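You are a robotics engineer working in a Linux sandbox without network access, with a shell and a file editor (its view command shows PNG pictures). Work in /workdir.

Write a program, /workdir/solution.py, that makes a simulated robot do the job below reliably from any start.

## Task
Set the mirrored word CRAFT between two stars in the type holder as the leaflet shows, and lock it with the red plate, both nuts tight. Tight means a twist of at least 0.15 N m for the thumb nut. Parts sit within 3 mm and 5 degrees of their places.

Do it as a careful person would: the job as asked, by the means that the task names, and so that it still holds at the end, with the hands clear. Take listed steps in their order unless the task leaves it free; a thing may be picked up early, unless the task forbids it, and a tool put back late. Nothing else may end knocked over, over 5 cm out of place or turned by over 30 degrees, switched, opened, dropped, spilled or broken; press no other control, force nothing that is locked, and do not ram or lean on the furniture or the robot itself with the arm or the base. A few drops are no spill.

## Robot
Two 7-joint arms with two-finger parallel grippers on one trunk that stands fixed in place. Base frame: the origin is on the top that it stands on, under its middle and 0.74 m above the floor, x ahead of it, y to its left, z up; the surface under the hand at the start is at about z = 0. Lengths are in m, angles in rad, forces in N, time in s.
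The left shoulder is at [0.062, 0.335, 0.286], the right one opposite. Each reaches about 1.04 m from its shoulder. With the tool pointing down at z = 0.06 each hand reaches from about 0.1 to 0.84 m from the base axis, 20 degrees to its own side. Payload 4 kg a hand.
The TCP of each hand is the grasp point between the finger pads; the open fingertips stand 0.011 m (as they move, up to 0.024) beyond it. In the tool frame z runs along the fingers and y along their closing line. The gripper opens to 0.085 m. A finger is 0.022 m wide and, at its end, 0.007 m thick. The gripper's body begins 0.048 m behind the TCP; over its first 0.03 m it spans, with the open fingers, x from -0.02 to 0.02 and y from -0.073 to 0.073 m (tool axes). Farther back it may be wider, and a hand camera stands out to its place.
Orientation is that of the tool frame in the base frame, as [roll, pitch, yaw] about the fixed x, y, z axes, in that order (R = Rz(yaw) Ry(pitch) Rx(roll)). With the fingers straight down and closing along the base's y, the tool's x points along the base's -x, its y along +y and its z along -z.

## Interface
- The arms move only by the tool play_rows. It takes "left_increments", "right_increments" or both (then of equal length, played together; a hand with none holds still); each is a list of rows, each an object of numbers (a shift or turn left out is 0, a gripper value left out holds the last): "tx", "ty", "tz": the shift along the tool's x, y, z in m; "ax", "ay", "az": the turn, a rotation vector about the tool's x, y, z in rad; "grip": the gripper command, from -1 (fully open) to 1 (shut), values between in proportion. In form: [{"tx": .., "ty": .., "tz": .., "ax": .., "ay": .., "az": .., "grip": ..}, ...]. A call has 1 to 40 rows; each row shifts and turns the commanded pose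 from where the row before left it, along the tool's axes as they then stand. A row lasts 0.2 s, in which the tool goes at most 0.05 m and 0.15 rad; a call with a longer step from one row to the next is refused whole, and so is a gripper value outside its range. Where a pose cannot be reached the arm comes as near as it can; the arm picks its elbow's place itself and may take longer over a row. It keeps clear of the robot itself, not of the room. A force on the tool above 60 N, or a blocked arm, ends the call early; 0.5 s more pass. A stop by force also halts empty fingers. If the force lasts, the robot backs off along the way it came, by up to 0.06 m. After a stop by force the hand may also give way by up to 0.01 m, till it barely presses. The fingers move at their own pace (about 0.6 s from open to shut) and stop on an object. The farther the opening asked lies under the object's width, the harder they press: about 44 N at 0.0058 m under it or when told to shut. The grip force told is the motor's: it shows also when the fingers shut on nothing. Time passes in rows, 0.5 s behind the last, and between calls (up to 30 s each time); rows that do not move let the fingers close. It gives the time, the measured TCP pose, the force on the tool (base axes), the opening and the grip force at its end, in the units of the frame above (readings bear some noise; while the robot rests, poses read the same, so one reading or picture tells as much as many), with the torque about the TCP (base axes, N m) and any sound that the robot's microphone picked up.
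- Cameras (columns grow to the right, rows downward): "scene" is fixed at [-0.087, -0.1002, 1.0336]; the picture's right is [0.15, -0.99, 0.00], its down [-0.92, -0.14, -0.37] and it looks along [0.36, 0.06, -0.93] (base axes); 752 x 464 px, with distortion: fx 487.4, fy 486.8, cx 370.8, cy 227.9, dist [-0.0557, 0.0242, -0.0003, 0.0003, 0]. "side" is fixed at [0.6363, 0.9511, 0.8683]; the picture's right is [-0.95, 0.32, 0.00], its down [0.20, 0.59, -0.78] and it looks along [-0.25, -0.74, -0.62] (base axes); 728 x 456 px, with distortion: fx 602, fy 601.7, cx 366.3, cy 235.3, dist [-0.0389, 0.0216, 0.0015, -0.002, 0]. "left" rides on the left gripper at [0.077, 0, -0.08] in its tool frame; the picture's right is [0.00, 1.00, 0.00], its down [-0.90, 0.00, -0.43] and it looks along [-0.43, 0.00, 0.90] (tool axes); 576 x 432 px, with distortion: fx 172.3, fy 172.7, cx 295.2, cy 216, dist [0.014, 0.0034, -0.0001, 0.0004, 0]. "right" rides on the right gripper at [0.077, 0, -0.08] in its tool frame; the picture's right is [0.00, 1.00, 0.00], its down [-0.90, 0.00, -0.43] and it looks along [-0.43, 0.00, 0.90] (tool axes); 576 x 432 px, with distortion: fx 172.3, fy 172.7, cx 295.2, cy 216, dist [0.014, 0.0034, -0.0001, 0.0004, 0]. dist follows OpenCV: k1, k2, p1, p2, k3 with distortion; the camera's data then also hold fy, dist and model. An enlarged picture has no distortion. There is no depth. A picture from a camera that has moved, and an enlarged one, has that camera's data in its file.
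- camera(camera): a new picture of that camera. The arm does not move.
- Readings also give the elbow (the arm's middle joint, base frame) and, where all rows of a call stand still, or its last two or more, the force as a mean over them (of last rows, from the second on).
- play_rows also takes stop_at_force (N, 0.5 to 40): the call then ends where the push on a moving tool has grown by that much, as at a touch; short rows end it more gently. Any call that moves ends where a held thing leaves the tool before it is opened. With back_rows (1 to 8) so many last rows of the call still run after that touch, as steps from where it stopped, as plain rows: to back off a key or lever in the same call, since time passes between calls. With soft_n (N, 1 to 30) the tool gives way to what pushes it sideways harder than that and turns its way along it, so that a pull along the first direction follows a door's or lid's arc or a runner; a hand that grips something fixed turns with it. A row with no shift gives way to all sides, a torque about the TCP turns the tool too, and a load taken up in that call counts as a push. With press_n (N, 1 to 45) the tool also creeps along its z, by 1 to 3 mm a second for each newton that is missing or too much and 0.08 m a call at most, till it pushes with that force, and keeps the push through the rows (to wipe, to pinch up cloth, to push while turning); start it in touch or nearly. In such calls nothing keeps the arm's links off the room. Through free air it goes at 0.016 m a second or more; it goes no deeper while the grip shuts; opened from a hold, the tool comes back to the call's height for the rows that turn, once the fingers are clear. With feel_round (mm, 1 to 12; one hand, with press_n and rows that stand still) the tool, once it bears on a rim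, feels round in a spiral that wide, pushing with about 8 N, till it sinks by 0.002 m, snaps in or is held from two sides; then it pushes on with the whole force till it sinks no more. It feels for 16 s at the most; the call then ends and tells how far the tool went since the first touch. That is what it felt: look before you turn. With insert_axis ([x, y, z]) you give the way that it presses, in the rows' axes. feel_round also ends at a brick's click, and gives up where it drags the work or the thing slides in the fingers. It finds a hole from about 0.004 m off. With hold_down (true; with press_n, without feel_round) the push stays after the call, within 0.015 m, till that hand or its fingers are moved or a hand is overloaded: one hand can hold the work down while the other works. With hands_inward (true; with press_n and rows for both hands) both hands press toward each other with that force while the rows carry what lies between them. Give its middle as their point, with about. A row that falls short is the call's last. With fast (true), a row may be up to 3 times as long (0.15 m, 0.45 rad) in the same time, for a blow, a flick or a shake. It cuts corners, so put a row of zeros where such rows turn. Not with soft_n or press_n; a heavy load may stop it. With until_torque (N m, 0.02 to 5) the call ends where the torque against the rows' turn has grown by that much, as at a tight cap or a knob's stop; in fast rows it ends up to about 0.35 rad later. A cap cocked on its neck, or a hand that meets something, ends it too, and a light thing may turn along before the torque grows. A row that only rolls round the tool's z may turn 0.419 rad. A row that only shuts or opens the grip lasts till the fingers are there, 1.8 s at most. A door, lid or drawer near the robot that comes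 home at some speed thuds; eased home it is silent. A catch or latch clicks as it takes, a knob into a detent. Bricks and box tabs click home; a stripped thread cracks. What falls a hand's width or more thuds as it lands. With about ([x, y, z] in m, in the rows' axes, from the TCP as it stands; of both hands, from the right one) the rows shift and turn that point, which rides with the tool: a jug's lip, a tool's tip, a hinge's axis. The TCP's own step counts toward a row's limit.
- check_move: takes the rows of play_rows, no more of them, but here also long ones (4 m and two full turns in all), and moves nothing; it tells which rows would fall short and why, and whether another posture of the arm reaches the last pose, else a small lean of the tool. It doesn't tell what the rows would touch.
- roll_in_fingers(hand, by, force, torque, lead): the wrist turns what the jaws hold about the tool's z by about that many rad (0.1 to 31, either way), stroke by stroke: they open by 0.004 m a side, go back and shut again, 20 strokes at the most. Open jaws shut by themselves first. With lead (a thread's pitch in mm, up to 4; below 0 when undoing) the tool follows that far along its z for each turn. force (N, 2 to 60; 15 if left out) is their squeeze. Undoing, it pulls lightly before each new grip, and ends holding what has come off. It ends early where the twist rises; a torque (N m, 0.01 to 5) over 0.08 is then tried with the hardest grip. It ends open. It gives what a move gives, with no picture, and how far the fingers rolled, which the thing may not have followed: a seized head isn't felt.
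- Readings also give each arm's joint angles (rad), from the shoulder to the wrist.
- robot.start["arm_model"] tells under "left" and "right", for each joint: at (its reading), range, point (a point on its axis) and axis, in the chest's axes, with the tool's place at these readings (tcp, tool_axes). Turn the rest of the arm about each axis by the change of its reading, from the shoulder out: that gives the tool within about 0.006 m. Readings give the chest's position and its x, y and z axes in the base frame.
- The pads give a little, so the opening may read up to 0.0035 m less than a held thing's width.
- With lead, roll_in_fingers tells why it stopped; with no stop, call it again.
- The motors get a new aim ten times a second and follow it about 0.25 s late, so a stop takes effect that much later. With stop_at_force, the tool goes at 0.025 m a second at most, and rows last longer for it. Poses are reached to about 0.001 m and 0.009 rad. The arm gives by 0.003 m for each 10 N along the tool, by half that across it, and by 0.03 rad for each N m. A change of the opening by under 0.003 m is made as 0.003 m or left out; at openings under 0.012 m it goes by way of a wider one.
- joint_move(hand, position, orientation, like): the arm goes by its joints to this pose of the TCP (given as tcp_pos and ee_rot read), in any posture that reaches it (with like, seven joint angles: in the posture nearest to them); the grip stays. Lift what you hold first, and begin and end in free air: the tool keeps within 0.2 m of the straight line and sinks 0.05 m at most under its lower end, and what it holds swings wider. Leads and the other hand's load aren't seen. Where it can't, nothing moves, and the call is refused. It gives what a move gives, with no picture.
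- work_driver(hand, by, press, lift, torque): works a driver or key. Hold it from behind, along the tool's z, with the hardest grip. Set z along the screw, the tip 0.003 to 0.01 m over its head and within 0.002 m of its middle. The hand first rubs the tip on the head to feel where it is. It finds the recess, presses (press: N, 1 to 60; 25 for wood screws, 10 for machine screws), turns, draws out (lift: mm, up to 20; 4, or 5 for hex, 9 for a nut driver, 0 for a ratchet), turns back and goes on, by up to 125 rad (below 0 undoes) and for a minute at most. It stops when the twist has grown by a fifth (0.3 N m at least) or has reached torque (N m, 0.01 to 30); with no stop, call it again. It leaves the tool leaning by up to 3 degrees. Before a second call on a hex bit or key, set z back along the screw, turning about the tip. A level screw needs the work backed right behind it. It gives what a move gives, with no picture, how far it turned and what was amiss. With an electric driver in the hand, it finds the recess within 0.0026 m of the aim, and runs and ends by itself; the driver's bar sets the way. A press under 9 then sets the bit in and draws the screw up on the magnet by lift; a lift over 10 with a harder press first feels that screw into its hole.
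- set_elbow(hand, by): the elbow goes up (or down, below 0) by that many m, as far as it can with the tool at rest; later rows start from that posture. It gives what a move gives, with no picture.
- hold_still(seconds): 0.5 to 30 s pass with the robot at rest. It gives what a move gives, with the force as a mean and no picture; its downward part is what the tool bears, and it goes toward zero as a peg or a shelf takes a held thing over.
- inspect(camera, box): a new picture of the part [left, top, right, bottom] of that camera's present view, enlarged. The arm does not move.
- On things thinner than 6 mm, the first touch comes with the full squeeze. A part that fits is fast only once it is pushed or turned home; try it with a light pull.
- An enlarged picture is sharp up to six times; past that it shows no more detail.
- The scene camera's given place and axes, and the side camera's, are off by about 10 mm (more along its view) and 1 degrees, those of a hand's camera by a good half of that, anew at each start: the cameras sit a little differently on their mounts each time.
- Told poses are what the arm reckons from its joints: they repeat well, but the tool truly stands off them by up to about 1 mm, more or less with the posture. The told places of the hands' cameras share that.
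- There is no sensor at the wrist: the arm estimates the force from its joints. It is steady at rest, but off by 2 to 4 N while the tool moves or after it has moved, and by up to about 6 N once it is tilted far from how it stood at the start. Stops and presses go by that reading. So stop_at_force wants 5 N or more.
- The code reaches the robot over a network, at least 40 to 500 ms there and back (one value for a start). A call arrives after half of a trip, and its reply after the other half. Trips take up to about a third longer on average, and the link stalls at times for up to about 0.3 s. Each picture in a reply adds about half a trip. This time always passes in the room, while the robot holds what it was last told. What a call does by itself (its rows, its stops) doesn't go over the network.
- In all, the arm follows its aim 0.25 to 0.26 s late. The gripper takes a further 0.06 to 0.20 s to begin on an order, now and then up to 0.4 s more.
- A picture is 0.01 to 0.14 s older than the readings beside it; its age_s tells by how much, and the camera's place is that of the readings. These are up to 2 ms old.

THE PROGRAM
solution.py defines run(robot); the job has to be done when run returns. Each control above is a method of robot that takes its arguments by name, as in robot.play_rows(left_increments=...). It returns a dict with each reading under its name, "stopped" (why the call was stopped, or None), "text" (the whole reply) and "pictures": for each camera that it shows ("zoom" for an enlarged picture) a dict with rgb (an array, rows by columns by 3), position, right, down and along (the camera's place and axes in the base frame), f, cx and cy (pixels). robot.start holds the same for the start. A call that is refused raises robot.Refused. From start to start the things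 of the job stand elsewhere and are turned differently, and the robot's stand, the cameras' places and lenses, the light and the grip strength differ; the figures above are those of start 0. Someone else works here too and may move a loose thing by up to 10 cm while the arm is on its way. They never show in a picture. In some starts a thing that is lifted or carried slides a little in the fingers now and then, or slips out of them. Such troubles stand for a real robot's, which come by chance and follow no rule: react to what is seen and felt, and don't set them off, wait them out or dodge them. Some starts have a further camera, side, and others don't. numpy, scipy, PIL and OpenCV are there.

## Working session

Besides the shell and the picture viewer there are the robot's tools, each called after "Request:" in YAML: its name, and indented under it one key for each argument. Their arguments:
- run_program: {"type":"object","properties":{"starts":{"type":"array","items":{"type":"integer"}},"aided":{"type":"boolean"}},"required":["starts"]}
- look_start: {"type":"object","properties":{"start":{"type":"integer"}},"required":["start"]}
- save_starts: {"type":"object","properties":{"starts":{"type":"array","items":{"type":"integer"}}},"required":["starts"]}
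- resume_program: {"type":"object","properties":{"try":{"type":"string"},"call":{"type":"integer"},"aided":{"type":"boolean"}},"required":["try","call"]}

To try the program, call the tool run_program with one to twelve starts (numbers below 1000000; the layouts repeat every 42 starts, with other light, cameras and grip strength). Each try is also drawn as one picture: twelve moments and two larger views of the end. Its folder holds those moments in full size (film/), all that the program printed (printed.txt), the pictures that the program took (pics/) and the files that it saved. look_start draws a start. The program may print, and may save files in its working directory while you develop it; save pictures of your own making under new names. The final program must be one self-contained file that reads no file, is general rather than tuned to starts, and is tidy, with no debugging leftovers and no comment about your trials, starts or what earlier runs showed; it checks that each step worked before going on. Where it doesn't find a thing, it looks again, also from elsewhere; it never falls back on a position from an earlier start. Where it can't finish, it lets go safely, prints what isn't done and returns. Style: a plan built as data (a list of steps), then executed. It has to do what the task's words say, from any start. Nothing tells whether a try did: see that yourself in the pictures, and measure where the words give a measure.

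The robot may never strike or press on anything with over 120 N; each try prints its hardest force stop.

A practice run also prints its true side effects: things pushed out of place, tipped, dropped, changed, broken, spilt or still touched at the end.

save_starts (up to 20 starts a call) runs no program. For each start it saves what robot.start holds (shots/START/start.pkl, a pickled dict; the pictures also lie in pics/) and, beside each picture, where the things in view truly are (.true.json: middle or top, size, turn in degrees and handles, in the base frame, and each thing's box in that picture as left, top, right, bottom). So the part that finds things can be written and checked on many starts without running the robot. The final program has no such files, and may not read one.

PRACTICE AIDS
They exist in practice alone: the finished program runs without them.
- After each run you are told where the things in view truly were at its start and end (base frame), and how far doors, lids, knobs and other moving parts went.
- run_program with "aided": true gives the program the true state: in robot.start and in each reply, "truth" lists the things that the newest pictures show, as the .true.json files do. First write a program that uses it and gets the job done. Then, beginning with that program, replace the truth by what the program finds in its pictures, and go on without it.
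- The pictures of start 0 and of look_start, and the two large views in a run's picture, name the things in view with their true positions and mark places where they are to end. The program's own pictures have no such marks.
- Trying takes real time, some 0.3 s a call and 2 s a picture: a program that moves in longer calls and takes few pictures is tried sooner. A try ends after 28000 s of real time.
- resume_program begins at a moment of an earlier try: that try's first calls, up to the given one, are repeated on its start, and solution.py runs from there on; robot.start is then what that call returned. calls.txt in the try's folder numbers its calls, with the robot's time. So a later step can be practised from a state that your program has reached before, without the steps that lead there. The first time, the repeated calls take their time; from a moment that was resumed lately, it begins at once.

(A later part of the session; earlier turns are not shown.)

```bash
cd /workdir; cat dev/p1_vision.py
```

```text
# ---------------------------------------------------------------- seeing

class View:
    """A picture with the pose of its camera."""

    def __init__(self, picture, correction=np.eye(4)):
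        told = shift(*picture["position"])
        axes = np.array([picture["right"], picture["down"], picture["along"]]).T
        told[:3, :3] = Rotation.from_matrix(axes).as_matrix()
        self.told, self.pose = told, told @ correction
        self.focus = np.array([picture["f"], picture.get("fy", picture["f"])])
        self.centre = np.array([picture["cx"], picture["cy"]])
        self.lens = picture.get("dist", np.zeros(5))
        self.rgb = np.asarray(picture["rgb"], np.float32)
        self.clear = np.ones(self.rgb.shape[:2], np.uint8)

    def without(self, solids):
        """The same view with what these solids hide left out of account."""
        view = copy(self)
        view.clear = self.clear.copy()
        for corners in (solid.corners() for solid in solids):
            if self.depth(corners).min() > 0.004:
                cv2.fillConvexPoly(view.clear, cv2.convexHull(self.pixels(corners).astype(np.int32)), 0)
        return view

    def within(self, inside):
        """The same view, but only where it shows places on the table that pass the test."""
        view = copy(self)
        flat = (np.dstack(np.indices(self.clear.shape)[::-1]) - self.centre) / self.focus
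        rays = np.dstack([flat, np.ones(self.clear.shape)]) @ self.pose[:3, :3].T
        view.clear = self.clear * inside(self.pose[:3, 3] + rays * self.pose[2, 3] / np.maximum(-rays[..., 2:], 0.001))
        return view

    def depth(self, points):
        return (points - self.pose[:3, 3]) @ self.pose[:3, 2]

    def pixels(self, points, pose=None):
        pose = self.pose if pose is None else pose
        local = (points - pose[:3, 3]) @ pose[:3, :3]
        flat = local[..., :2] / np.maximum(local[..., 2:], 0.001)
        square = np.minimum((flat * flat).sum(-1, keepdims=True), 5.0)
        return flat * (1 + square * (self.lens[0] + square * self.lens[1])) * self.focus + self.centre

    def read(self, image, pixels):
        """The image's values at a grid of pixels, and which of them are in plain view."""
        pixels = np.clip(pixels, -9, 9999).astype(np.float32)
        values = cv2.remap(image, pixels, None, cv2.INTER_LINEAR, borderMode=cv2.BORDER_REPLICATE)
        return values, cv2.remap(self.clear, pixels, None, cv2.INTER_NEAREST) > 0

    def shows(self, points):
        """Which of the points are in plain view."""
        return self.read(self.rgb, self.pixels(np.atleast_2d(points))[None])[1][0]

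    def paleness(self, points):
        """How far from brown the picture is at these points."""
        red, _, blue = self.read(self.rgb, self.pixels(points)[None])[0][0].T
        return np.mean(blue / (red + 1))

    def smoothed(self, model, size, point):
        """The picture's tones with no detail finer than the given size at that point."""
        pixels = size * self.focus[0] / np.linalg.norm(point - self.pose[:3, 3])
        return cv2.GaussianBlur(tones(self.rgb, model.mix), (0, 0), max(0.4 * pixels, 0.3))


def tones(rgb, mix):
    """Mixtures of the colours on a log scale, so that exposure and colour cast only add a constant."""
    return np.log(np.asarray(rgb, np.float32) + 15) @ np.float32(mix).T


def pattern(model, cell):
    """The model's look in tones, on a grid of the given cell size."""
    middle, _, length, width = model.window
    size = np.round(np.array([length, width]) * MM / cell).astype(int)
    canvas = np.full((size[1] * 4, size[0] * 4, 3), TABLE, np.uint8)
    for outlines, colour in model.paint:
        lines = [(np.array(line) - (middle, 0)) * 4 * MM / cell + size * 2 - 0.5 for line in outlines]
        cv2.fillPoly(canvas, [np.round(line * 16).astype(np.int32) for line in lines], colour, cv2.LINE_AA, 4)
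    look = cv2.resize(cv2.GaussianBlur(tones(canvas, model.mix), (0, 0), 1.5), tuple(size), interpolation=cv2.INTER_AREA)
    return look - look.mean((0, 1))


def likeness(view, image, model, look, pose, reach, cell):
    """How like the model the picture is (at most 1) when it is shifted from the pose by up to reach.

    Gives a grid of scores and the grid of the places that they are for.
    """
    middle = pose @ shift(model.window[0] * MM, 0, model.window[1] * MM)
    plane = middle @ turn(x=model.slope)
    counts = look.shape[1::-1] + 2 * np.ceil(np.ones(2) * reach / cell).astype(int)
    along, across = ((np.arange(n) - (n - 1) / 2) * cell for n in counts)
    grid = plane[:3, 3] + along[None, :, None] * plane[:3, 0] + across[:, None, None] * plane[:3, 1]
    patch, seen = view.read(image, view.pixels(grid))
    seen = seen.astype(np.float32)
    patch = (patch - patch.mean((0, 1))) * seen[..., None]
    rows, columns = look.shape[:2]

    def window_sums(values):
        table = cv2.integral(values, sdepth=cv2.CV_64F)
        return table[rows:, columns:] - table[rows:, :-columns] - table[:-rows, columns:] + table[:-rows, :-columns]

    def weighed_by(weights):
        return cv2.matchTemplate(seen, np.ascontiguousarray(weights), cv2.TM_CCORR)

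    count = np.maximum(window_sums(seen), 1)
    patch_sum, look_sum = window_sums(patch), np.dstack([weighed_by(look[..., k]) for k in range(3)])
    common = cv2.matchTemplate(patch, look, cv2.TM_CCORR) - (patch_sum * look_sum).sum(-1) / count
    patch_spread = window_sums((patch * patch).sum(-1)) - (patch_sum * patch_sum).sum(-1) / count
    look_spread = weighed_by((look * look).sum(-1)) - (look_sum * look_sum).sum(-1) / count
    scores = 2 * common / (patch_spread + np.maximum(look_spread, 0.7 * (look * look).sum()))
    scores *= np.minimum(count / (0.8 * rows * columns), 1)
    places = (grid[:len(scores), :scores.shape[1]] + grid[rows - 1:, columns - 1:]) / 2
    if model.slope:
        rays = places - view.pose[:3, 3]
        places = places + rays * (middle[2, 3] - places[..., 2:]) / np.minimum(rays[..., 2:], -0.001)
    return scores, places - middle[:3, 3] + pose[:3, 3]


def best_match(view, model, poses, reach, cell):
    """The score and the pose that suit the picture best when the model is shifted from any of the poses."""
    image, look = view.smoothed(model, cell, poses[len(poses) // 2][:3, 3]), pattern(model, cell)
    best = (-1.0, poses[0])
    for pose in poses:
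        scores, places = likeness(view, image, model, look, pose, reach, cell)
        top = np.unravel_index(scores.argmax(), scores.shape)
        if scores[top] > best[0]:
            best = (scores[top], shift(*places[top] - pose[:3, 3]) @ pose)
    return best


def turned(pose, span, step):
    """The pose turned about its z in steps, over the given span in all."""
    count = max(1, round(span / step))
    return [pose @ turn(z=(k - count // 2) * step) for k in range(count)]


def search(view, model, near, reach, cell, span=None):
    """Match in a coarse and a fine pass; span limits the turns that are tried round that of near."""
    step = min(np.radians(10), 6 * cell / (model.window[2] * MM))
    _, pose = best_match(view, model, turned(near, span or model.repeat, step), reach, cell)
    return best_match(view, model, turned(pose, 1.75 * step if model.repeat else 0, step / 4), 3 * cell, cell / 2)


def spots(view, model, near, reach, least):
    """The poses of all the places that look like a small round model, the best first."""
    cell = 0.003
    image = view.smoothed(model, cell, near[:3, 3])
    scores, places = likeness(view, image, model, pattern(model, cell), near, reach, cell)
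    peaks = (scores >= cv2.dilate(scores, np.ones((13, 13), np.uint8))) & (scores > least)
    return [shift(*place) for place in places[peaks][np.argsort(-scores[peaks])]]


@dataclass
class Marks:
    """Where pieces of a model's edges were seen in a view."""
    view: View
    points: np.ndarray      # on the model
    pixels: np.ndarray
    normals: np.ndarray     # in the picture, scaled from pixels to m
    sought: int

    def misses(self, pose, camera=None):
        return ((self.view.pixels(carry(pose, self.points), camera) - self.pixels) * self.normals).sum(1)


def find_edges(view, edges, pose, span):
    """Seek each visible piece of edge within span of where the pose puts it."""
    middles = carry(pose, edges[:, :3])
    halves, outward = edges[:, 3:6] @ pose[:3, :3].T, edges[:, 6:9] @ pose[:3, :3].T
    facing = ((view.pose[:3, 3] - middles) * outward).sum(1)
    starts, ends = view.pixels(middles - halves), view.pixels(middles + halves)
    centres, lines = (starts + ends) / 2, ends - starts
    normals = lines[:, ::-1] * (-1, 1) / np.maximum(np.linalg.norm(lines, axis=1, keepdims=True), 1e-6)
    normals *= np.sign(((view.pixels(middles + outward * MM) - centres) * normals).sum(1, keepdims=True))
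    scale = view.focus[0] / np.maximum(view.depth(middles), 0.01)
    offsets = np.linspace(-1, 1, 41)
    extent = np.maximum(span * scale, 3.0)
    outlines = centres + normals * (edges[:, 13] * scale)[:, None]
    grid = (outlines[:, None, None] + lines[:, None, None] * np.linspace(-0.5, 0.5, 15)[None, None, :, None]
            + (normals * extent[:, None])[:, None, None] * offsets[None, :, None, None])
    colours, seen = view.read(cv2.GaussianBlur(view.rgb, (0, 0), 0.9), grid.reshape(len(edges), -1, 2))
    sought = seen.all(1) & (facing * edges[:, 12] >= 0)
    profiles = colours.reshape(len(edges), len(offsets), -1, 3).mean(2)
    fall = -np.gradient(profiles, axis=1) / (extent[:, None, None] * (offsets[1] - offsets[0]))
    any_contrast = np.hypot(fall.mean(2), 2 * (fall[..., 0] - fall[..., 2]))
    strength = np.where(edges[:, 9:12].any(1)[:, None], (fall * edges[:, None, 9:12]).sum(2), any_contrast)
    peaks = (strength[:, 1:-1] >= strength[:, :-2]) & (strength[:, 1:-1] > strength[:, 2:])
    merit = np.where(peaks, strength[:, 1:-1] * (1 - 0.5 * offsets[1:-1] ** 2), 0)
    rows, top = np.arange(len(edges)), merit.argmax(1) + 1
    before, peak, after = (strength[rows, top + k] for k in (-1, 0, 1))
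    offset = offsets[top] + (offsets[1] - offsets[0]) * (after - before) / np.maximum(4 * peak - 2 * before - 2 * after, 1e-6)
    good = sought & (merit.max(1) > max(0.8, 0.12 * np.median(merit.max(1))))
    pixels = centres + normals * (offset * extent)[:, None]
    return Marks(view, edges[good, :3], pixels[good], (normals / scale[:, None])[good], sought.sum())


def least_misses(misses, spread, tolerance, change):
    """Robust least squares: improve the change, of about the given spread, that is to make the misses vanish."""
    slopes = np.array([(misses(change + probe * 0.01) - misses(change - probe * 0.01)) * 50
                       for probe in np.diag(spread)]).T
    scaled = change / np.maximum(spread, 1e-9)
    for _ in range(8):
        errors = misses(scaled * spread)
        weighted = slopes.T / (tolerance ** 2 + errors ** 2)
        scaled -= np.linalg.solve(weighted @ slopes + np.eye(len(spread)), weighted @ errors + scaled)
    return scaled * spread


def agreement(marks, misses):
    """The share of the edges sought that lie within a pixel, or 0.3 mm, of where they should."""
    close = (np.abs(miss) < np.maximum(np.linalg.norm(m.normals, axis=1), 0.0003) for m, miss in zip(marks, misses))
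    return sum(c.sum() for c in close) / max(sum(m.sought for m in marks), 12)


def fit(views, edges, pose, spread, span=0.002):
    """Refine a pose by its edges.  Gives the pose, the share of the edges that agree, and the marks."""
    prior, change = pose, np.zeros(6)
    for span in (span, span / 2, 0.0006):
        marks = [find_edges(view, edges, pose, span) for view in views]
        change = least_misses(lambda step: np.concatenate([m.misses(prior @ nudge(step)) for m in marks]),
                              np.array(spread), span / 4, change)
        pose = prior @ nudge(change)
    return pose, agreement(marks, [m.misses(pose) for m in marks]), marks
```

```bash
cd /workdir; cat dev/p2_arm.py
```

```text
# ---------------------------------------------------------------- moving

DOWN = turn(x=np.pi)
UPPER_ARM, FOREARM, WRIST_TO_TCP = 0.4208, 0.3143, 0.3095
FULL_OPENING = 0.085
CAMERA = shift(0.077, 0, -0.0814) @ turn(y=np.radians(-25.5)) @ turn(z=np.pi / 2)      # in the tool frame
TRUNK = [cuboid((-48, 48), (-48, 48), (-50, 100), 45), cuboid((-100, 97), (-28, 28), (95, 122)),
         cuboid((-42, 2), (-20, 26), (0, 760), 20), cuboid((-130, 70), (-130, 130), (700, 900))]
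TABLE_TOP = cuboid((-2000, 2000), (-2000, 2000), (-100, 0))


class Setback(Exception):
    """Something did not go as planned; the step may be tried afresh."""


def tool_pose(x, y, z, yaw, lean=0.0):
    """The fingers pointing down, the camera's side heading along yaw and raised by lean."""
    return shift(x, y, z) @ turn(z=yaw) @ turn(y=-lean) @ DOWN


def raised(pose, by):
    return shift(z=by) @ pose


def fingertip(opening):
    """How far the fingertips stand beyond the TCP."""
    return np.sqrt(0.0573 ** 2 - (opening / 2 - 0.0054) ** 2) - 0.0331


def rod(start, end, radius):
    along = end - start
    pose = shift(*(start + end) / 2)
    pose[:3, :3] = Rotation.align_vectors([along], [(0, 0, 1)])[0].as_matrix()
    return Solid(pose, np.array([0, 0, np.linalg.norm(along) / 2]), radius)


def gripper_solids(opening):
    """The parts of the gripper that its own camera sees, in the tool frame."""
    inner, tip = opening / 2 / MM, fingertip(opening) / MM
    solids = [cuboid((-22, 22), (-40, 40), (-85, -55))]
    for side in (-1, 1):
        solids += [cuboid((-12, 12), (side * inner, side * (inner + 16)), (tip - 42, tip + 1)),
                   cuboid((-21, 21), (side * min(inner, 10 + inner / 2), side * (inner + 36)), (-85, tip - 37))]
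    return solids


def hand_balls(opening):
    """Balls (x, y, z, radius) that cover fingers, gripper, camera and wrist, in the tool frame."""
    inner, tip = opening / 2 / MM, fingertip(opening) / MM
    balls = [(0, 0, -80, 44), (0, 0, -120, 44), (77, 0, -85, 27), (-45, 0, -95, 24), (55, 0, -135, 40),
             (0, 0, -170, 46), (0, 0, -215, 46), (0, 0, -260, 46), (0, 0, -310, 56)]
    for side in (-1, 1):
        balls += [(x, side * (inner + 4), tip - 4, 4.5) for x in (-7, 0, 7)]
        balls += [(0, side * (inner + 7), tip - 22, 12), (0, side * (inner + 12), tip - 52, 22)]
    return np.array(balls) * MM


def load_balls(solid):
    """Balls that cover a solid, in rows along its length."""
    radius = solid.half.min()
    ranges = [np.linspace(radius - half, half - radius, int(np.ceil(half / 0.012))) for half in solid.half]
    centres = carry(solid.pose, list(product(*ranges)))
    return np.c_[centres, np.full(len(centres), radius)]


class Arm:
    """One arm with its gripper and camera.

    Ways are planned in postures: the wrist's distance and bearing from the shoulder, the height of
    the TCP, the tool's turn from that bearing, and its lean.
    """

    def __init__(self, cell, side):
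        self.cell, self.side = cell, side
        self.outward = 1 if side == "left" else -1
        self.shoulder = np.array([0.06, 0.33 * self.outward, 0.286])
        self.column = rod(self.shoulder * (1, 1, 0), self.shoulder, 0.05)
        self.correction = np.eye(4)     # from the told pose of the camera to its true one
        self.calibrated = False
        self.aim = self.pose            # the commanded pose, which the tool follows in coarse steps
        self.load = None                # the thing in the fingers
        self.hold = None                # its pose in the tool frame

    def reading(self, name):
        return self.cell.readings[f"{self.side}_{name}"]

    @property
    def pose(self):
        pose = shift(*self.reading("tcp_pos"))
        pose[:3, :3] = Rotation.from_euler("xyz", self.reading("ee_rot")).as_matrix()
        return pose

    @property
    def opening(self):
        return self.reading("grip_width")

    def solids(self, posture=None):
        """The arm as it stands, or would stand in a posture."""
        pose, elbow = self.pose, np.array(self.reading("elbow"))
        if posture is not None:
            (pose,), (elbow,), _ = self.chain(posture[None])
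        wrist, palm, eye = carry(pose, [(0, 0, -WRIST_TO_TCP), (0, 0, -0.05), (0.065, 0, -0.1)])
        return [self.column, rod(self.shoulder, elbow, 0.06), rod(elbow, wrist, 0.055), rod(wrist, palm, 0.05),
                rod(palm, eye, 0.045), cuboid((-22, 22), (-75, 75), (-80, 24)).at(pose)]

    # -- reckoning

    def posture(self, pose):
        out = carry(pose, (0, 0, -WRIST_TO_TCP))[:2] - self.shoulder[:2]
        bearing = np.arctan2(out[1], out[0])
        return np.array([np.hypot(*out), bearing, pose[2, 3], wrap(heading(pose @ DOWN) - bearing),
                         np.arctan2(pose[2, 0], -pose[2, 2])])

    def chain(self, postures):
        """Tool poses, elbows and wrists for rows of postures, with the elbow up."""
        radius, bearing, height, spin, lean = postures.T
        poses = np.tile(np.eye(4), (len(postures), 1, 1))
        poses[:, :3, :3] = Rotation.from_euler("ZY", np.c_[bearing + spin, -lean]).as_matrix() @ DOWN[:3, :3]
        out, up = np.c_[np.cos(bearing), np.sin(bearing), 0 * bearing], np.array([0, 0, 1])
        rise = height + WRIST_TO_TCP * np.cos(lean) - self.shoulder[2]
        wrists = self.shoulder + out * radius[:, None] + up * rise[:, None]
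        poses[:, :3, 3] = wrists + WRIST_TO_TCP * poses[:, :3, 2]
        span = np.hypot(radius, rise)
        bend = (UPPER_ARM ** 2 + span ** 2 - FOREARM ** 2) / (2 * UPPER_ARM * span)
        slope = (np.arctan2(rise, radius) + np.arccos(np.clip(bend, -1, 1)))[:, None]
        return poses, self.shoulder + UPPER_ARM * (out * np.cos(slope) + up * np.sin(slope)), wrists

    def slack(self, postures, solids, balls):
        """For each posture: what is left of the arm's limits, and its distance from each solid."""
        poses, elbows, wrists = self.chain(postures)
        span = np.linalg.norm(wrists - self.shoulder, axis=1)
        forearm = np.einsum("nij,ni->nj", poses[:, :3, :3], wrists - elbows) / FOREARM     # in the tool frame
        roll = wrap(np.arctan2(forearm[:, 1], -forearm[:, 0] + 1e-9) - np.pi + postures[:, 3]) - postures[:, 3]
        limits = np.c_[span - 0.255, 0.727 - span, forearm[:, 2] + 0.37, (0.98 - forearm[:, 2]) * 0.5,
                       (2.75 - np.abs(roll)) * 0.1, (2.6 - np.abs(postures[:, 1])) * 0.1]
        hand = np.einsum("nij,bj->nbi", poses[:, :3, :3], balls[:, :3]) + poses[:, None, :3, 3]
        links = [elbows + share * (end - elbows) for end in (wrists, self.shoulder) for share in (0.15, 0.4, 0.65)]
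        centres, radii = np.hstack([hand, np.stack(links, 1)]), np.r_[balls[:, 3], [0.05] * len(links)]
        return limits, np.array([(solid.distance(centres) - radii).min(1) for solid in solids]).T

    def balls(self, opening, load=None, hold=None):
        carried = [load_balls(load.model.solids[0].at(hold))] if load else []
        return np.vstack([hand_balls(opening), *carried])

    def strain(self, poses, obstacles, balls):
        """How awkward the worst of these poses is for the arm; infinite if one is out of the question."""
        solids, berths = zip(*obstacles)
        limits, gaps = self.slack(np.array([self.posture(pose) for pose in poses]), solids, balls)
        room = (gaps / berths).min()
        if limits.min() < 0 or room < 0.25:
            return np.inf
        return 2 * max(0, 1 - room) + np.maximum(0, 1 - limits.min(0) / 0.06).sum()

    def ways(self, goal):
        """Free ways to the goal, the shortest first, each as finely spaced postures."""
        start, end = self.posture(self.pose), self.posture(goal)
        roll = self.reading("joint angles")[6] * self.outward
        start[3] = wrap(start[3] + roll) - roll
        solids, berths = zip(*self.cell.obstacles(self), (TABLE_TOP, 0.02))
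        balls = self.balls(self.opening, self.load, self.hold)
        wanted = np.r_[np.zeros(6), berths]
        allowed = np.minimum(wanted, np.hstack(self.slack(np.array([start, end]), solids, balls)).min(0)) - 0.001
        low, high = np.minimum(start, end), np.maximum(start, end)
        low, high = low - (0.15, 0.4, 0, 0.8, 0.1), high + (0.15, 0.4, 0.3, 0.8, 0.1)
        random = np.random.default_rng(0)
        routes = [np.array([start, *random.uniform(low, high, (stops, 5)), end]) for stops in [0] + [1, 2] * 400]
        lengths = [np.linalg.norm(np.diff(route, axis=0) * (1, 0.5, 2, 0.12, 0.3), axis=1) for route in routes]
        for route, legs in sorted(zip(routes, lengths), key=lambda pair: pair[1].sum()):
            way = np.vstack([np.linspace(a, b, int(leg / 0.012) + 2) for a, b, leg in zip(route, route[1:], legs)])
            if (np.hstack(self.slack(way, solids, balls)) >= allowed).all():
                yield way

    # -- moving

    def rows(self, poses):
        """The rows that lead through the poses."""
        steps = (step_between(a, b) for a, b in zip([self.aim, *poses], poses))
        return [dict(zip(("tx", "ty", "tz", "ax", "ay", "az"), map(float, step))) for step in steps]

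    def call(self, control, aim=None, **arguments):
        """Use a control of the robot that is to end at the aim, and notice if the load has gone."""
        try:
            reply = getattr(self.cell.robot, control)(**arguments)
        except self.cell.robot.Refused as refusal:
            raise Setback(f"the robot refused {control}: {refusal}") from refusal
        self.cell.readings.update(reply)
        miss = np.ones(6) if aim is None or reply["stopped"] else step_between(aim, self.pose)
        self.aim = aim @ nudge(0.3 * miss) if (np.abs(miss) < (0.004,) * 3 + (0.03,) * 3).all() else self.pose
        if self.load:
            self.load.pose = self.pose @ self.hold
            if self.opening < 0.008:
                lost, self.load = self.load, None
                self.cell.forget(lost)
                raise Setback(f"the {lost.model.name} slipped out of the fingers")
        return reply

    def play(self, poses, **options):
        """Go through poses that are a row apart; tells whether that was stopped."""
        parts = (poses[k:k + 40] for k in range(0, len(poses), 40))
        return any(self.call("play_rows", part[-1], **{f"{self.side}_increments": self.rows(part)}, **options)["stopped"]
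                   for part in parts)

    def paced(self, way, goal):
        """Poses along a way, a row apart."""
        poses = self.chain(way)[0]
        shifts = np.linalg.norm(np.diff(poses[:, :3, 3], axis=0), axis=1)
        turns = np.hypot(np.diff(way[:, 1] + way[:, 3]), np.diff(way[:, 4]))
        effort = np.r_[0, np.cumsum(np.maximum(shifts / (0.022 if self.load else 0.045), turns / 0.125) + 1e-6)]
        marks = np.linspace(0, effort[-1], int(effort[-1]) + 2)[1:-1]
        postures = np.array([np.interp(marks, effort, column) for column in way.T]).T
        return [*(self.chain(postures)[0] if len(marks) else []), goal]

    def travel(self, goal):
        """Go to the goal through free air."""
        for way, _ in zip(self.ways(goal), range(4)):
            poses = self.paced(way, goal)
            sample = poses[::-max(2, len(poses) // 39 + 1)][::-1]
            reply = self.cell.robot.check_move(**{f"{self.side}_increments": self.rows(sample)})
            if "fall short" not in reply["text"]:
                stopped = self.play(poses)
                miss = np.abs(step_between(self.pose, goal))
                if stopped or miss[:3].max() > 0.008 or miss[3:].max() > 0.05:
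                    raise Setback(f"the {self.side} arm did not get where it was sent")
                return
        raise Setback(f"the {self.side} arm finds no free way")

    def straight(self, goal, pace=0.015, **options):
        """Go to the goal in a straight line, pace m a row; tells whether it was stopped."""
        start, step = self.aim, step_between(self.aim, goal)
        count = int(max(np.linalg.norm(step[:3]) / pace, np.linalg.norm(step[3:]) / 0.1)) + 1
        return self.play([start @ nudge(step * (k + 1) / count) for k in range(count)], **options)

    def settle(self, goal, tolerance):
        """Close in on the goal till it is met within the tolerances for the six parts of a step."""
        for _ in range(4):
            if (np.abs(step_between(self.pose, goal)) < tolerance).all():
                return
            self.straight(goal)

    def grip(self, opening):
        command = float(np.clip(1 - 2 * opening / FULL_OPENING, -1, 1))
        self.call("play_rows", self.aim, **{f"{self.side}_increments": [{"grip": command}]})

    # -- looking

    def look(self, points=None):
        """A view from the hand, enlarged on the points if any are given; None if they are out of its sight."""
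        if points is None:
            picture = self.cell.robot.camera(camera=self.side)["pictures"][self.side]
        else:
            lens = View(self.cell.robot.start["pictures"][self.side])
            size = np.array(lens.rgb.shape[1::-1])
            pixels = lens.pixels(points, self.pose @ CAMERA @ self.correction)
            low, high = np.clip(pixels.min(0), 0, size), np.clip(pixels.max(0), 0, size)
            if (high - low).min() < 2:
                return None
            box = np.ceil(size * max(1 / 6, *(high - low) / size))
            corner = np.clip(np.round((low + high - box) / 2), 0, size - box)
            picture = self.cell.robot.inspect(camera=self.side, box=[int(n) for n in (*corner, *corner + box)])
            picture = picture["pictures"]["zoom"]
        view = View(picture, self.correction)
        return view.without(replace(solid, radius=0 if self.calibrated else 0.005).at(view.told @ inverse(CAMERA))
                            for solid in gripper_solids(self.opening))
```

```bash
cd /workdir; cat dev/p3_cell.py
```

```text
# ---------------------------------------------------------------- knowing where things are

SURVEY_HEIGHT = 0.34
FLAT = (0.003, 0.003, 0.0005, 0.002, 0.002, 0.1)        # how far a fit may move a thing that stands on the table
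ASKEW = (0.003, 0.003, 0.004, 0.05, 0.05, 0.1)          # ... one that may stand on something else
ROUGHLY = (0.005, 0.005, 0.008, 0.01, 0.01, 0.05)       # ... one seen from afar
GRIPPED = (0.003, 0.0005, 0.002, 0.005, 0.05, 0.03)     # ... one between the fingers


@dataclass(eq=False)
class Thing:
    model: Model
    pose: np.ndarray
    seat: np.ndarray = None     # its pose in the holder's frame, once it has been put there

    def solids(self):
        return [solid.at(self.pose) for solid in self.model.solids]

    def surroundings(self, margin):
        """Corners of a box round a small thing, for aiming a camera."""
        return replace(self.model.solids[0], radius=margin).at(self.pose).corners()


def solids_of(things):
    return [solid for thing in things for solid in thing.solids()]


def face_edges(model):
    """The edges that still show when a block has neighbours."""
    return model.edges[model.edges[:, 12] == ALWAYS] if model.name in BLOCKS else model.edges


class Cell:
    """The robot and what it knows of the things round it."""

    def __init__(self, robot):
        self.robot = robot
        self.readings = dict(robot.start)
        self.arms = [Arm(self, "left"), Arm(self, "right")]
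        self.active = None
        self.things = []

    def all(self, model):
        return [thing for thing in self.things if thing.model is model]

    def one(self, model):
        return next(iter(self.all(model)), None)

    def loose(self, model):
        return [thing for thing in self.all(model) if thing.seat is None]

    def seated(self):
        return [thing for thing in self.things if thing.seat is not None]

    def forget(self, thing):
        self.things.remove(thing)

    def other(self, arm):
        return self.arms[arm is self.arms[0]]

    def fixtures(self, arm):
        """What stays where it is, each solid with the berth that it is to be given."""
        fixed = [(solid, 0.025) for solid in (*TRUNK, arm.column)]
        for leaflet in self.all(LEAFLET):
            fixed += [(solid, 0.03) for solid in leaflet.solids()] + [(WALL.at(leaflet.pose), 0.05)]
        return fixed

    def obstacles(self, arm, ignore=(), other_parked=False):
        other = self.other(arm)
        things = [thing for thing in self.things if thing not in (arm.load, *ignore) and thing.model is not LEAFLET]
        return (self.fixtures(arm) + [(solid, 0.008) for solid in solids_of(things)]
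                + [(solid, 0.05) for solid in other.solids(self.parking(other) if other_parked else None)])

    def parking(self, arm):
        """A posture out of the other arm's way and well clear of the wall."""
        postures = np.array([(0.3, bearing * arm.outward, SURVEY_HEIGHT, 0, 0) for bearing in (0.9, 0.6, 0.3, 0, -0.3)])
        solids, berths = zip(*self.fixtures(arm))
        room = (arm.slack(postures, solids, hand_balls(FULL_OPENING))[1] / berths).min(1)
        return postures[np.argmax(np.minimum(room, 1.5))]

    def park(self, arm):
        pose = arm.chain(self.parking(arm)[None])[0][0]
        if np.abs(step_between(arm.pose, pose)).max() > 0.02:
            arm.travel(pose)

    def use(self, arm):
        """Make room for the arm, and have its camera ready for measuring."""
        self.park(self.other(arm))
        self.active = arm
        if not arm.calibrated:
            self.calibrate(arm)

    # -- finding

    def note(self, model, pose):
        """Record where one of the large things is; what is seated in the holder goes with it."""
        if not self.all(model):
            self.things.append(Thing(model, pose))
        self.one(model).pose = pose
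        for thing in self.seated():
            thing.pose = self.one(HOLDER).pose @ thing.seat

    def holder_look(self):
        """The holder's model with what is seated in it painted on."""
        layers = [([carry(thing.seat, np.c_[line, np.zeros(len(line))] * MM)[:, :2] / MM for line in lines], colour)
                  for thing in self.seated() for lines, colour in thing.model.paint]
        return replace(HOLDER, paint=HOLDER.paint + layers, window=(60, 30 if layers else HOLDER_TOP, 384, 84))

    def all_views(self):
        """A new view from each camera, with the hands left out."""
        for name in sorted({"scene", "side"} & set(self.robot.start["pictures"])):
            view = View(self.robot.camera(camera=name)["pictures"][name])
            yield view.without(solid for arm in self.arms for solid in arm.solids()[3:])
        for arm in self.arms:
            yield arm.look().without(self.other(arm).solids())

    def find_leaflet(self, view):
        """Seek the leaflet, which stands ahead of the robot or to one side and faces the work."""
        stands = [turn(z=angle) @ shift(y=distance) for angle in np.radians(np.arange(-200, 21, 10))
                  for distance in np.arange(0.25, 0.8, 0.1)]
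        score, pose = best_match(view, LEAFLET, stands, np.array([0.75, 0.12]), 0.008)
        for _ in range(2):
            score, pose = best_match(view, LEAFLET, turned(pose, 0.21, 0.03), 0.03, 0.004)
        return score, pose

    def in_work_area(self, points):
        near = [np.linalg.norm(points[..., :2] - arm.shoulder[:2], axis=-1) < 1.02 for arm in self.arms]
        before_wall = [WALL.at(leaflet.pose).distance(points) > 0.04 for leaflet in self.all(LEAFLET)]
        return np.all([near[0] | near[1], points[..., 0] > -0.08, *before_wall], axis=0)

    def find_large(self, arm, view, model, height):
        """Seek the holder or the plate in a wide view, and make sure of it in an enlarged one."""
        for _ in range(2):
            score, pose = search(view, model, upright(view.pose, height), 0.55, 0.005)
            whole = [replace(solid, radius=0.02).at(pose) for solid in model.solids]
            close = arm.look(np.vstack([solid.corners() for solid in whole])) if score > 0.55 else None
            if close is None:
                return None
            score, pose = search(close, model, pose, 0.02, 0.003, span=0.3)
            pose, support, _ = fit([close], model.edges, pose, ROUGHLY, 0.006)
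            if score > 0.6 and support > 0.4:
                return upright(pose, height)
            view = view.without(whole)

    def scan(self, arm):
        """Take in all that the arm's camera sees from where it is."""
        view = arm.look().without(TRUNK[:3] + [arm.column] + self.other(arm).solids())
        score, pose = self.find_leaflet(view)
        if score > (0.6 if self.all(LEAFLET) else 0.42):
            self.note(LEAFLET, pose)
        view = view.without(solids_of(self.all(LEAFLET))).within(self.in_work_area)
        for model, height in ((PLATE, REST_TOP * MM), (HOLDER, 0)):
            if not self.all(model):
                pose = self.find_large(arm, view, self.holder_look() if model is HOLDER else model, height)
                if pose is not None:
                    self.note(model, pose)
            view = view.without(solids_of(self.all(model)))
        if self.all(PLATE) and not self.all(REST):
            self.note(REST, upright(self.one(PLATE).pose, 0))
        view = view.without(solids_of(self.all(REST) + self.seated()))
        for thing in self.all(SPOT):
            if view.shows(thing.surroundings(0)).all():
                self.forget(thing)
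        below = upright(view.pose, 0)
        for spot in spots(view, SPOT, below, 0.6, 0.4) + spots(view, NUT, below, 0.6, 0.5):
            free = all(solid.distance(spot[:3, 3]) > 0.01 for solid, _ in self.obstacles(arm))
            if free and view.shows(raised(spot, 0.015)[:3, 3]).all():
                self.things.append(self.recognise(arm, spot)[0])

    def recognise(self, arm, near):
        """The small thing that stands about there; a mere spot if it is none of the known kinds."""
        best = Thing(SPOT, upright(near, 0)), 1.3
        view = arm.look(best[0].surroundings(0.015))
        for model in (NUT, *BLOCKS.values()) if view else ():
            score, pose = search(view, model, upright(near, 0), 0.026, 0.001)
            if score < 0.6:
                continue
            if model is BLOCKS["*"]:
                corners = np.vstack([replace(solid, radius=-0.0015).corners() for solid in model.solids])
                pose = min(turned(pose, 2 * np.pi, 2 * np.pi / 5), key=lambda pose: view.paleness(carry(pose, corners)))
            spread = np.multiply(FLAT, (1, 1, 1, 1, 1, model is not NUT))
            pose, support, _ = fit([view], model.edges, pose, spread, 0.005 if model is NUT else 0.002)
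            if score + support > best[1]:
                best = Thing(model, upright(pose, 0)), score + support
        return best

    def viewpoints(self):
        """Arms and poses from which, taken together, the whole table is seen."""
        for x, y, spin in ((0.40, 0.18, 1.6), (0.58, 0.1, 1.6), (0.26, 0.1, 0), (0.42, 0.02, -1.4), (0.33, 0.36, 0)):
            for arm in self.arms:
                yield arm, tool_pose(x, y * arm.outward, SURVEY_HEIGHT, spin * arm.outward)

    def survey(self, enough):
        """Look round with the hands, from one place after another, till enough is known."""
        for arm, pose in self.viewpoints():
            if arm.strain([pose], self.obstacles(arm, other_parked=True), hand_balls(FULL_OPENING)) < np.inf:
                self.park(self.other(arm))
                arm.travel(pose)
                self.scan(arm)
                if enough():
                    return
        raise Setback("not everything that is needed can be found")

    # -- measuring

    def calibration_poses(self, arm, thing):
        bearing = arm.posture(thing.pose @ DOWN)[1]
        return [upright(thing.pose, thing.pose[2, 3] + z) @ turn(z=bearing + spin - heading(thing.pose))
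                @ shift(-ahead, aside) @ DOWN
                for spin, ahead, aside, z in ((-1.5, 0.04, 0.04, 0.085), (0, 0.04, 0, 0.22), (0, 0.077, 0, 0.08),
                                              (0, 0, 0, 0.08), (1.5, 0.04, -0.04, 0.085))]

    def calibrate(self, arm):
        """Find how the camera truly sits on the hand, from several views of one block."""
        obstacles, balls = self.obstacles(arm), hand_balls(FULL_OPENING)
        thing = min((thing for thing in self.things if thing.model.name in BLOCKS),
                    key=lambda thing: arm.strain(self.calibration_poses(arm, thing), obstacles, balls)
                    + 0.2 * (thing.model.name in WORD) + 0.2 * apart(thing.pose, arm.pose))
        marks = []
        for pose in self.calibration_poses(arm, thing):
            arm.travel(pose)
            view = arm.look(thing.surroundings(0.015))
            score, guess = search(view, thing.model, thing.pose, 0.02, 0.001, span=0.6)
            _, support, seen = fit([view], face_edges(thing.model), guess, (0.005, 0.005, 0.01, 0.02, 0.02, 0.1), 0.0015)
            if score < 0.5 or support < 0.6:
                if thing.seat is None:
                    self.forget(thing)
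                raise Setback(f"block {thing.model.name} is no longer where it was")
            marks += seen

        def misses(step):
            pose = thing.pose @ nudge([*step[6:8], 0, 0, 0, step[8]])
            return [m.misses(pose, m.view.told @ nudge(step[:6])) for m in marks]

        step = np.zeros(9)
        for tolerance in (0.01, 0.001, 0.0002):
            step = least_misses(lambda change: np.concatenate(misses(change)),
                                np.array([0.006] * 3 + [0.012] * 3 + [0.02, 0.02, 0.1]), tolerance, step)
        if agreement(marks, misses(step)) < 0.75:
            raise Setback("the views for calibrating the camera do not agree")
        arm.correction, arm.calibrated = nudge(step[:6]), True

    def close_ups(self, arm, pose, stretches):
        """Enlarged views of stretches (mm) along the holder or the plate."""
        boxes = (cuboid(stretch, (-32, 32), (0, 12)).at(pose).corners() for stretch in stretches)
        return [view for view in map(arm.look, boxes) if view is not None]

    def measure_plate(self, arm):
        """Measure the plate where it lies loose."""
        plate = self.one(PLATE)
        score, pose = search(arm.look(), PLATE, plate.pose, 0.03, 0.002, span=0.6)
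        views = self.close_ups(arm, pose, ((-125, -20), (20, 125))) if score > 0.6 else []
        fits = [fit(views, PLATE.edges, pose, ASKEW, 0.005)] if views else []
        if not fits or fits[0][1] < 0.5:
            self.forget(plate)
            raise Setback("the plate is no longer where it was")
        plate.pose = fits[0][0]

    def measure_holder(self, arm):
        """Measure the holder and all that is seated in it; tells whether it was where it was thought to be."""
        holder = self.one(HOLDER)
        load = solids_of([arm.load] if arm.load else [])
        score, guess = search(arm.look().without(load), self.holder_look(), holder.pose, 0.12, 0.003, span=1.2)
        if score < 0.45:
            self.forget(holder)
            raise Setback("the holder is no longer where it was")
        if apart(guess, holder.pose) > 0.012 or abs(step_between(guess, holder.pose)[5]) > 0.08:
            self.note(HOLDER, guess)
            return False
        views = self.close_ups(arm, raised(guess, HOLDER_TOP * MM), ((-122, -45), (-40, 40), (45, 122)))
        views = [view.without(load) for view in views]
        fits = []
        for start, span in ((holder.pose, 0.0015), (guess, 0.004)):
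            covered = [solid.at(start @ thing.seat) for thing in self.seated() for solid in thing.model.solids]
            fits.append(fit([view.without(covered) for view in views], HOLDER.edges, start, FLAT, span))
        pose, support, _ = max(fits, key=lambda f: f[1])
        if support < 0.35:
            raise Setback("the holder's edges cannot be made out")
        self.note(HOLDER, upright(pose, pose[2, 3]))
        for thing in self.seated():
            self.measure_seat(thing, views)
        return True

    def measure_seat(self, thing, views):
        covered = solids_of(nut for nut in self.seated() if nut.model is NUT and nut is not thing)
        views = [view.without(covered) for view in views]
        spread = np.multiply(ASKEW, (1, 1, 0.3, 0.3, 0.3, thing.model is not NUT))
        pose, support, _ = fit(views, face_edges(thing.model), thing.pose, spread)
        if support > 0.5:
            thing.pose, thing.seat = pose, inverse(self.one(HOLDER).pose) @ pose
        return support

    def measure_load(self, arm):
        """Measure how the load sits between the fingers."""
        load = arm.load
        if load.model is PLATE:
            views, guess = self.close_ups(arm, load.pose, ((-125, -20), (20, 125))), load.pose
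        else:
            views = [arm.look(load.surroundings(0.006))]
            guess = search(views[0], load.model, load.pose, 0.008, 0.001, span=0.01)[1]
        spread = np.multiply(GRIPPED, (1, 1, 1, 1, 1, load.model is not NUT))
        fits = [fit(views, load.model.edges, start, spread, span) for start, span in ((load.pose, 0.002), (guess, 0.005))]
        pose, support, _ = max(fits, key=lambda f: f[1])
        if support < 0.5:
            raise Setback(f"the {load.model.name} cannot be made out in the fingers")
        load.pose, arm.hold = pose, inverse(arm.pose) @ pose
```

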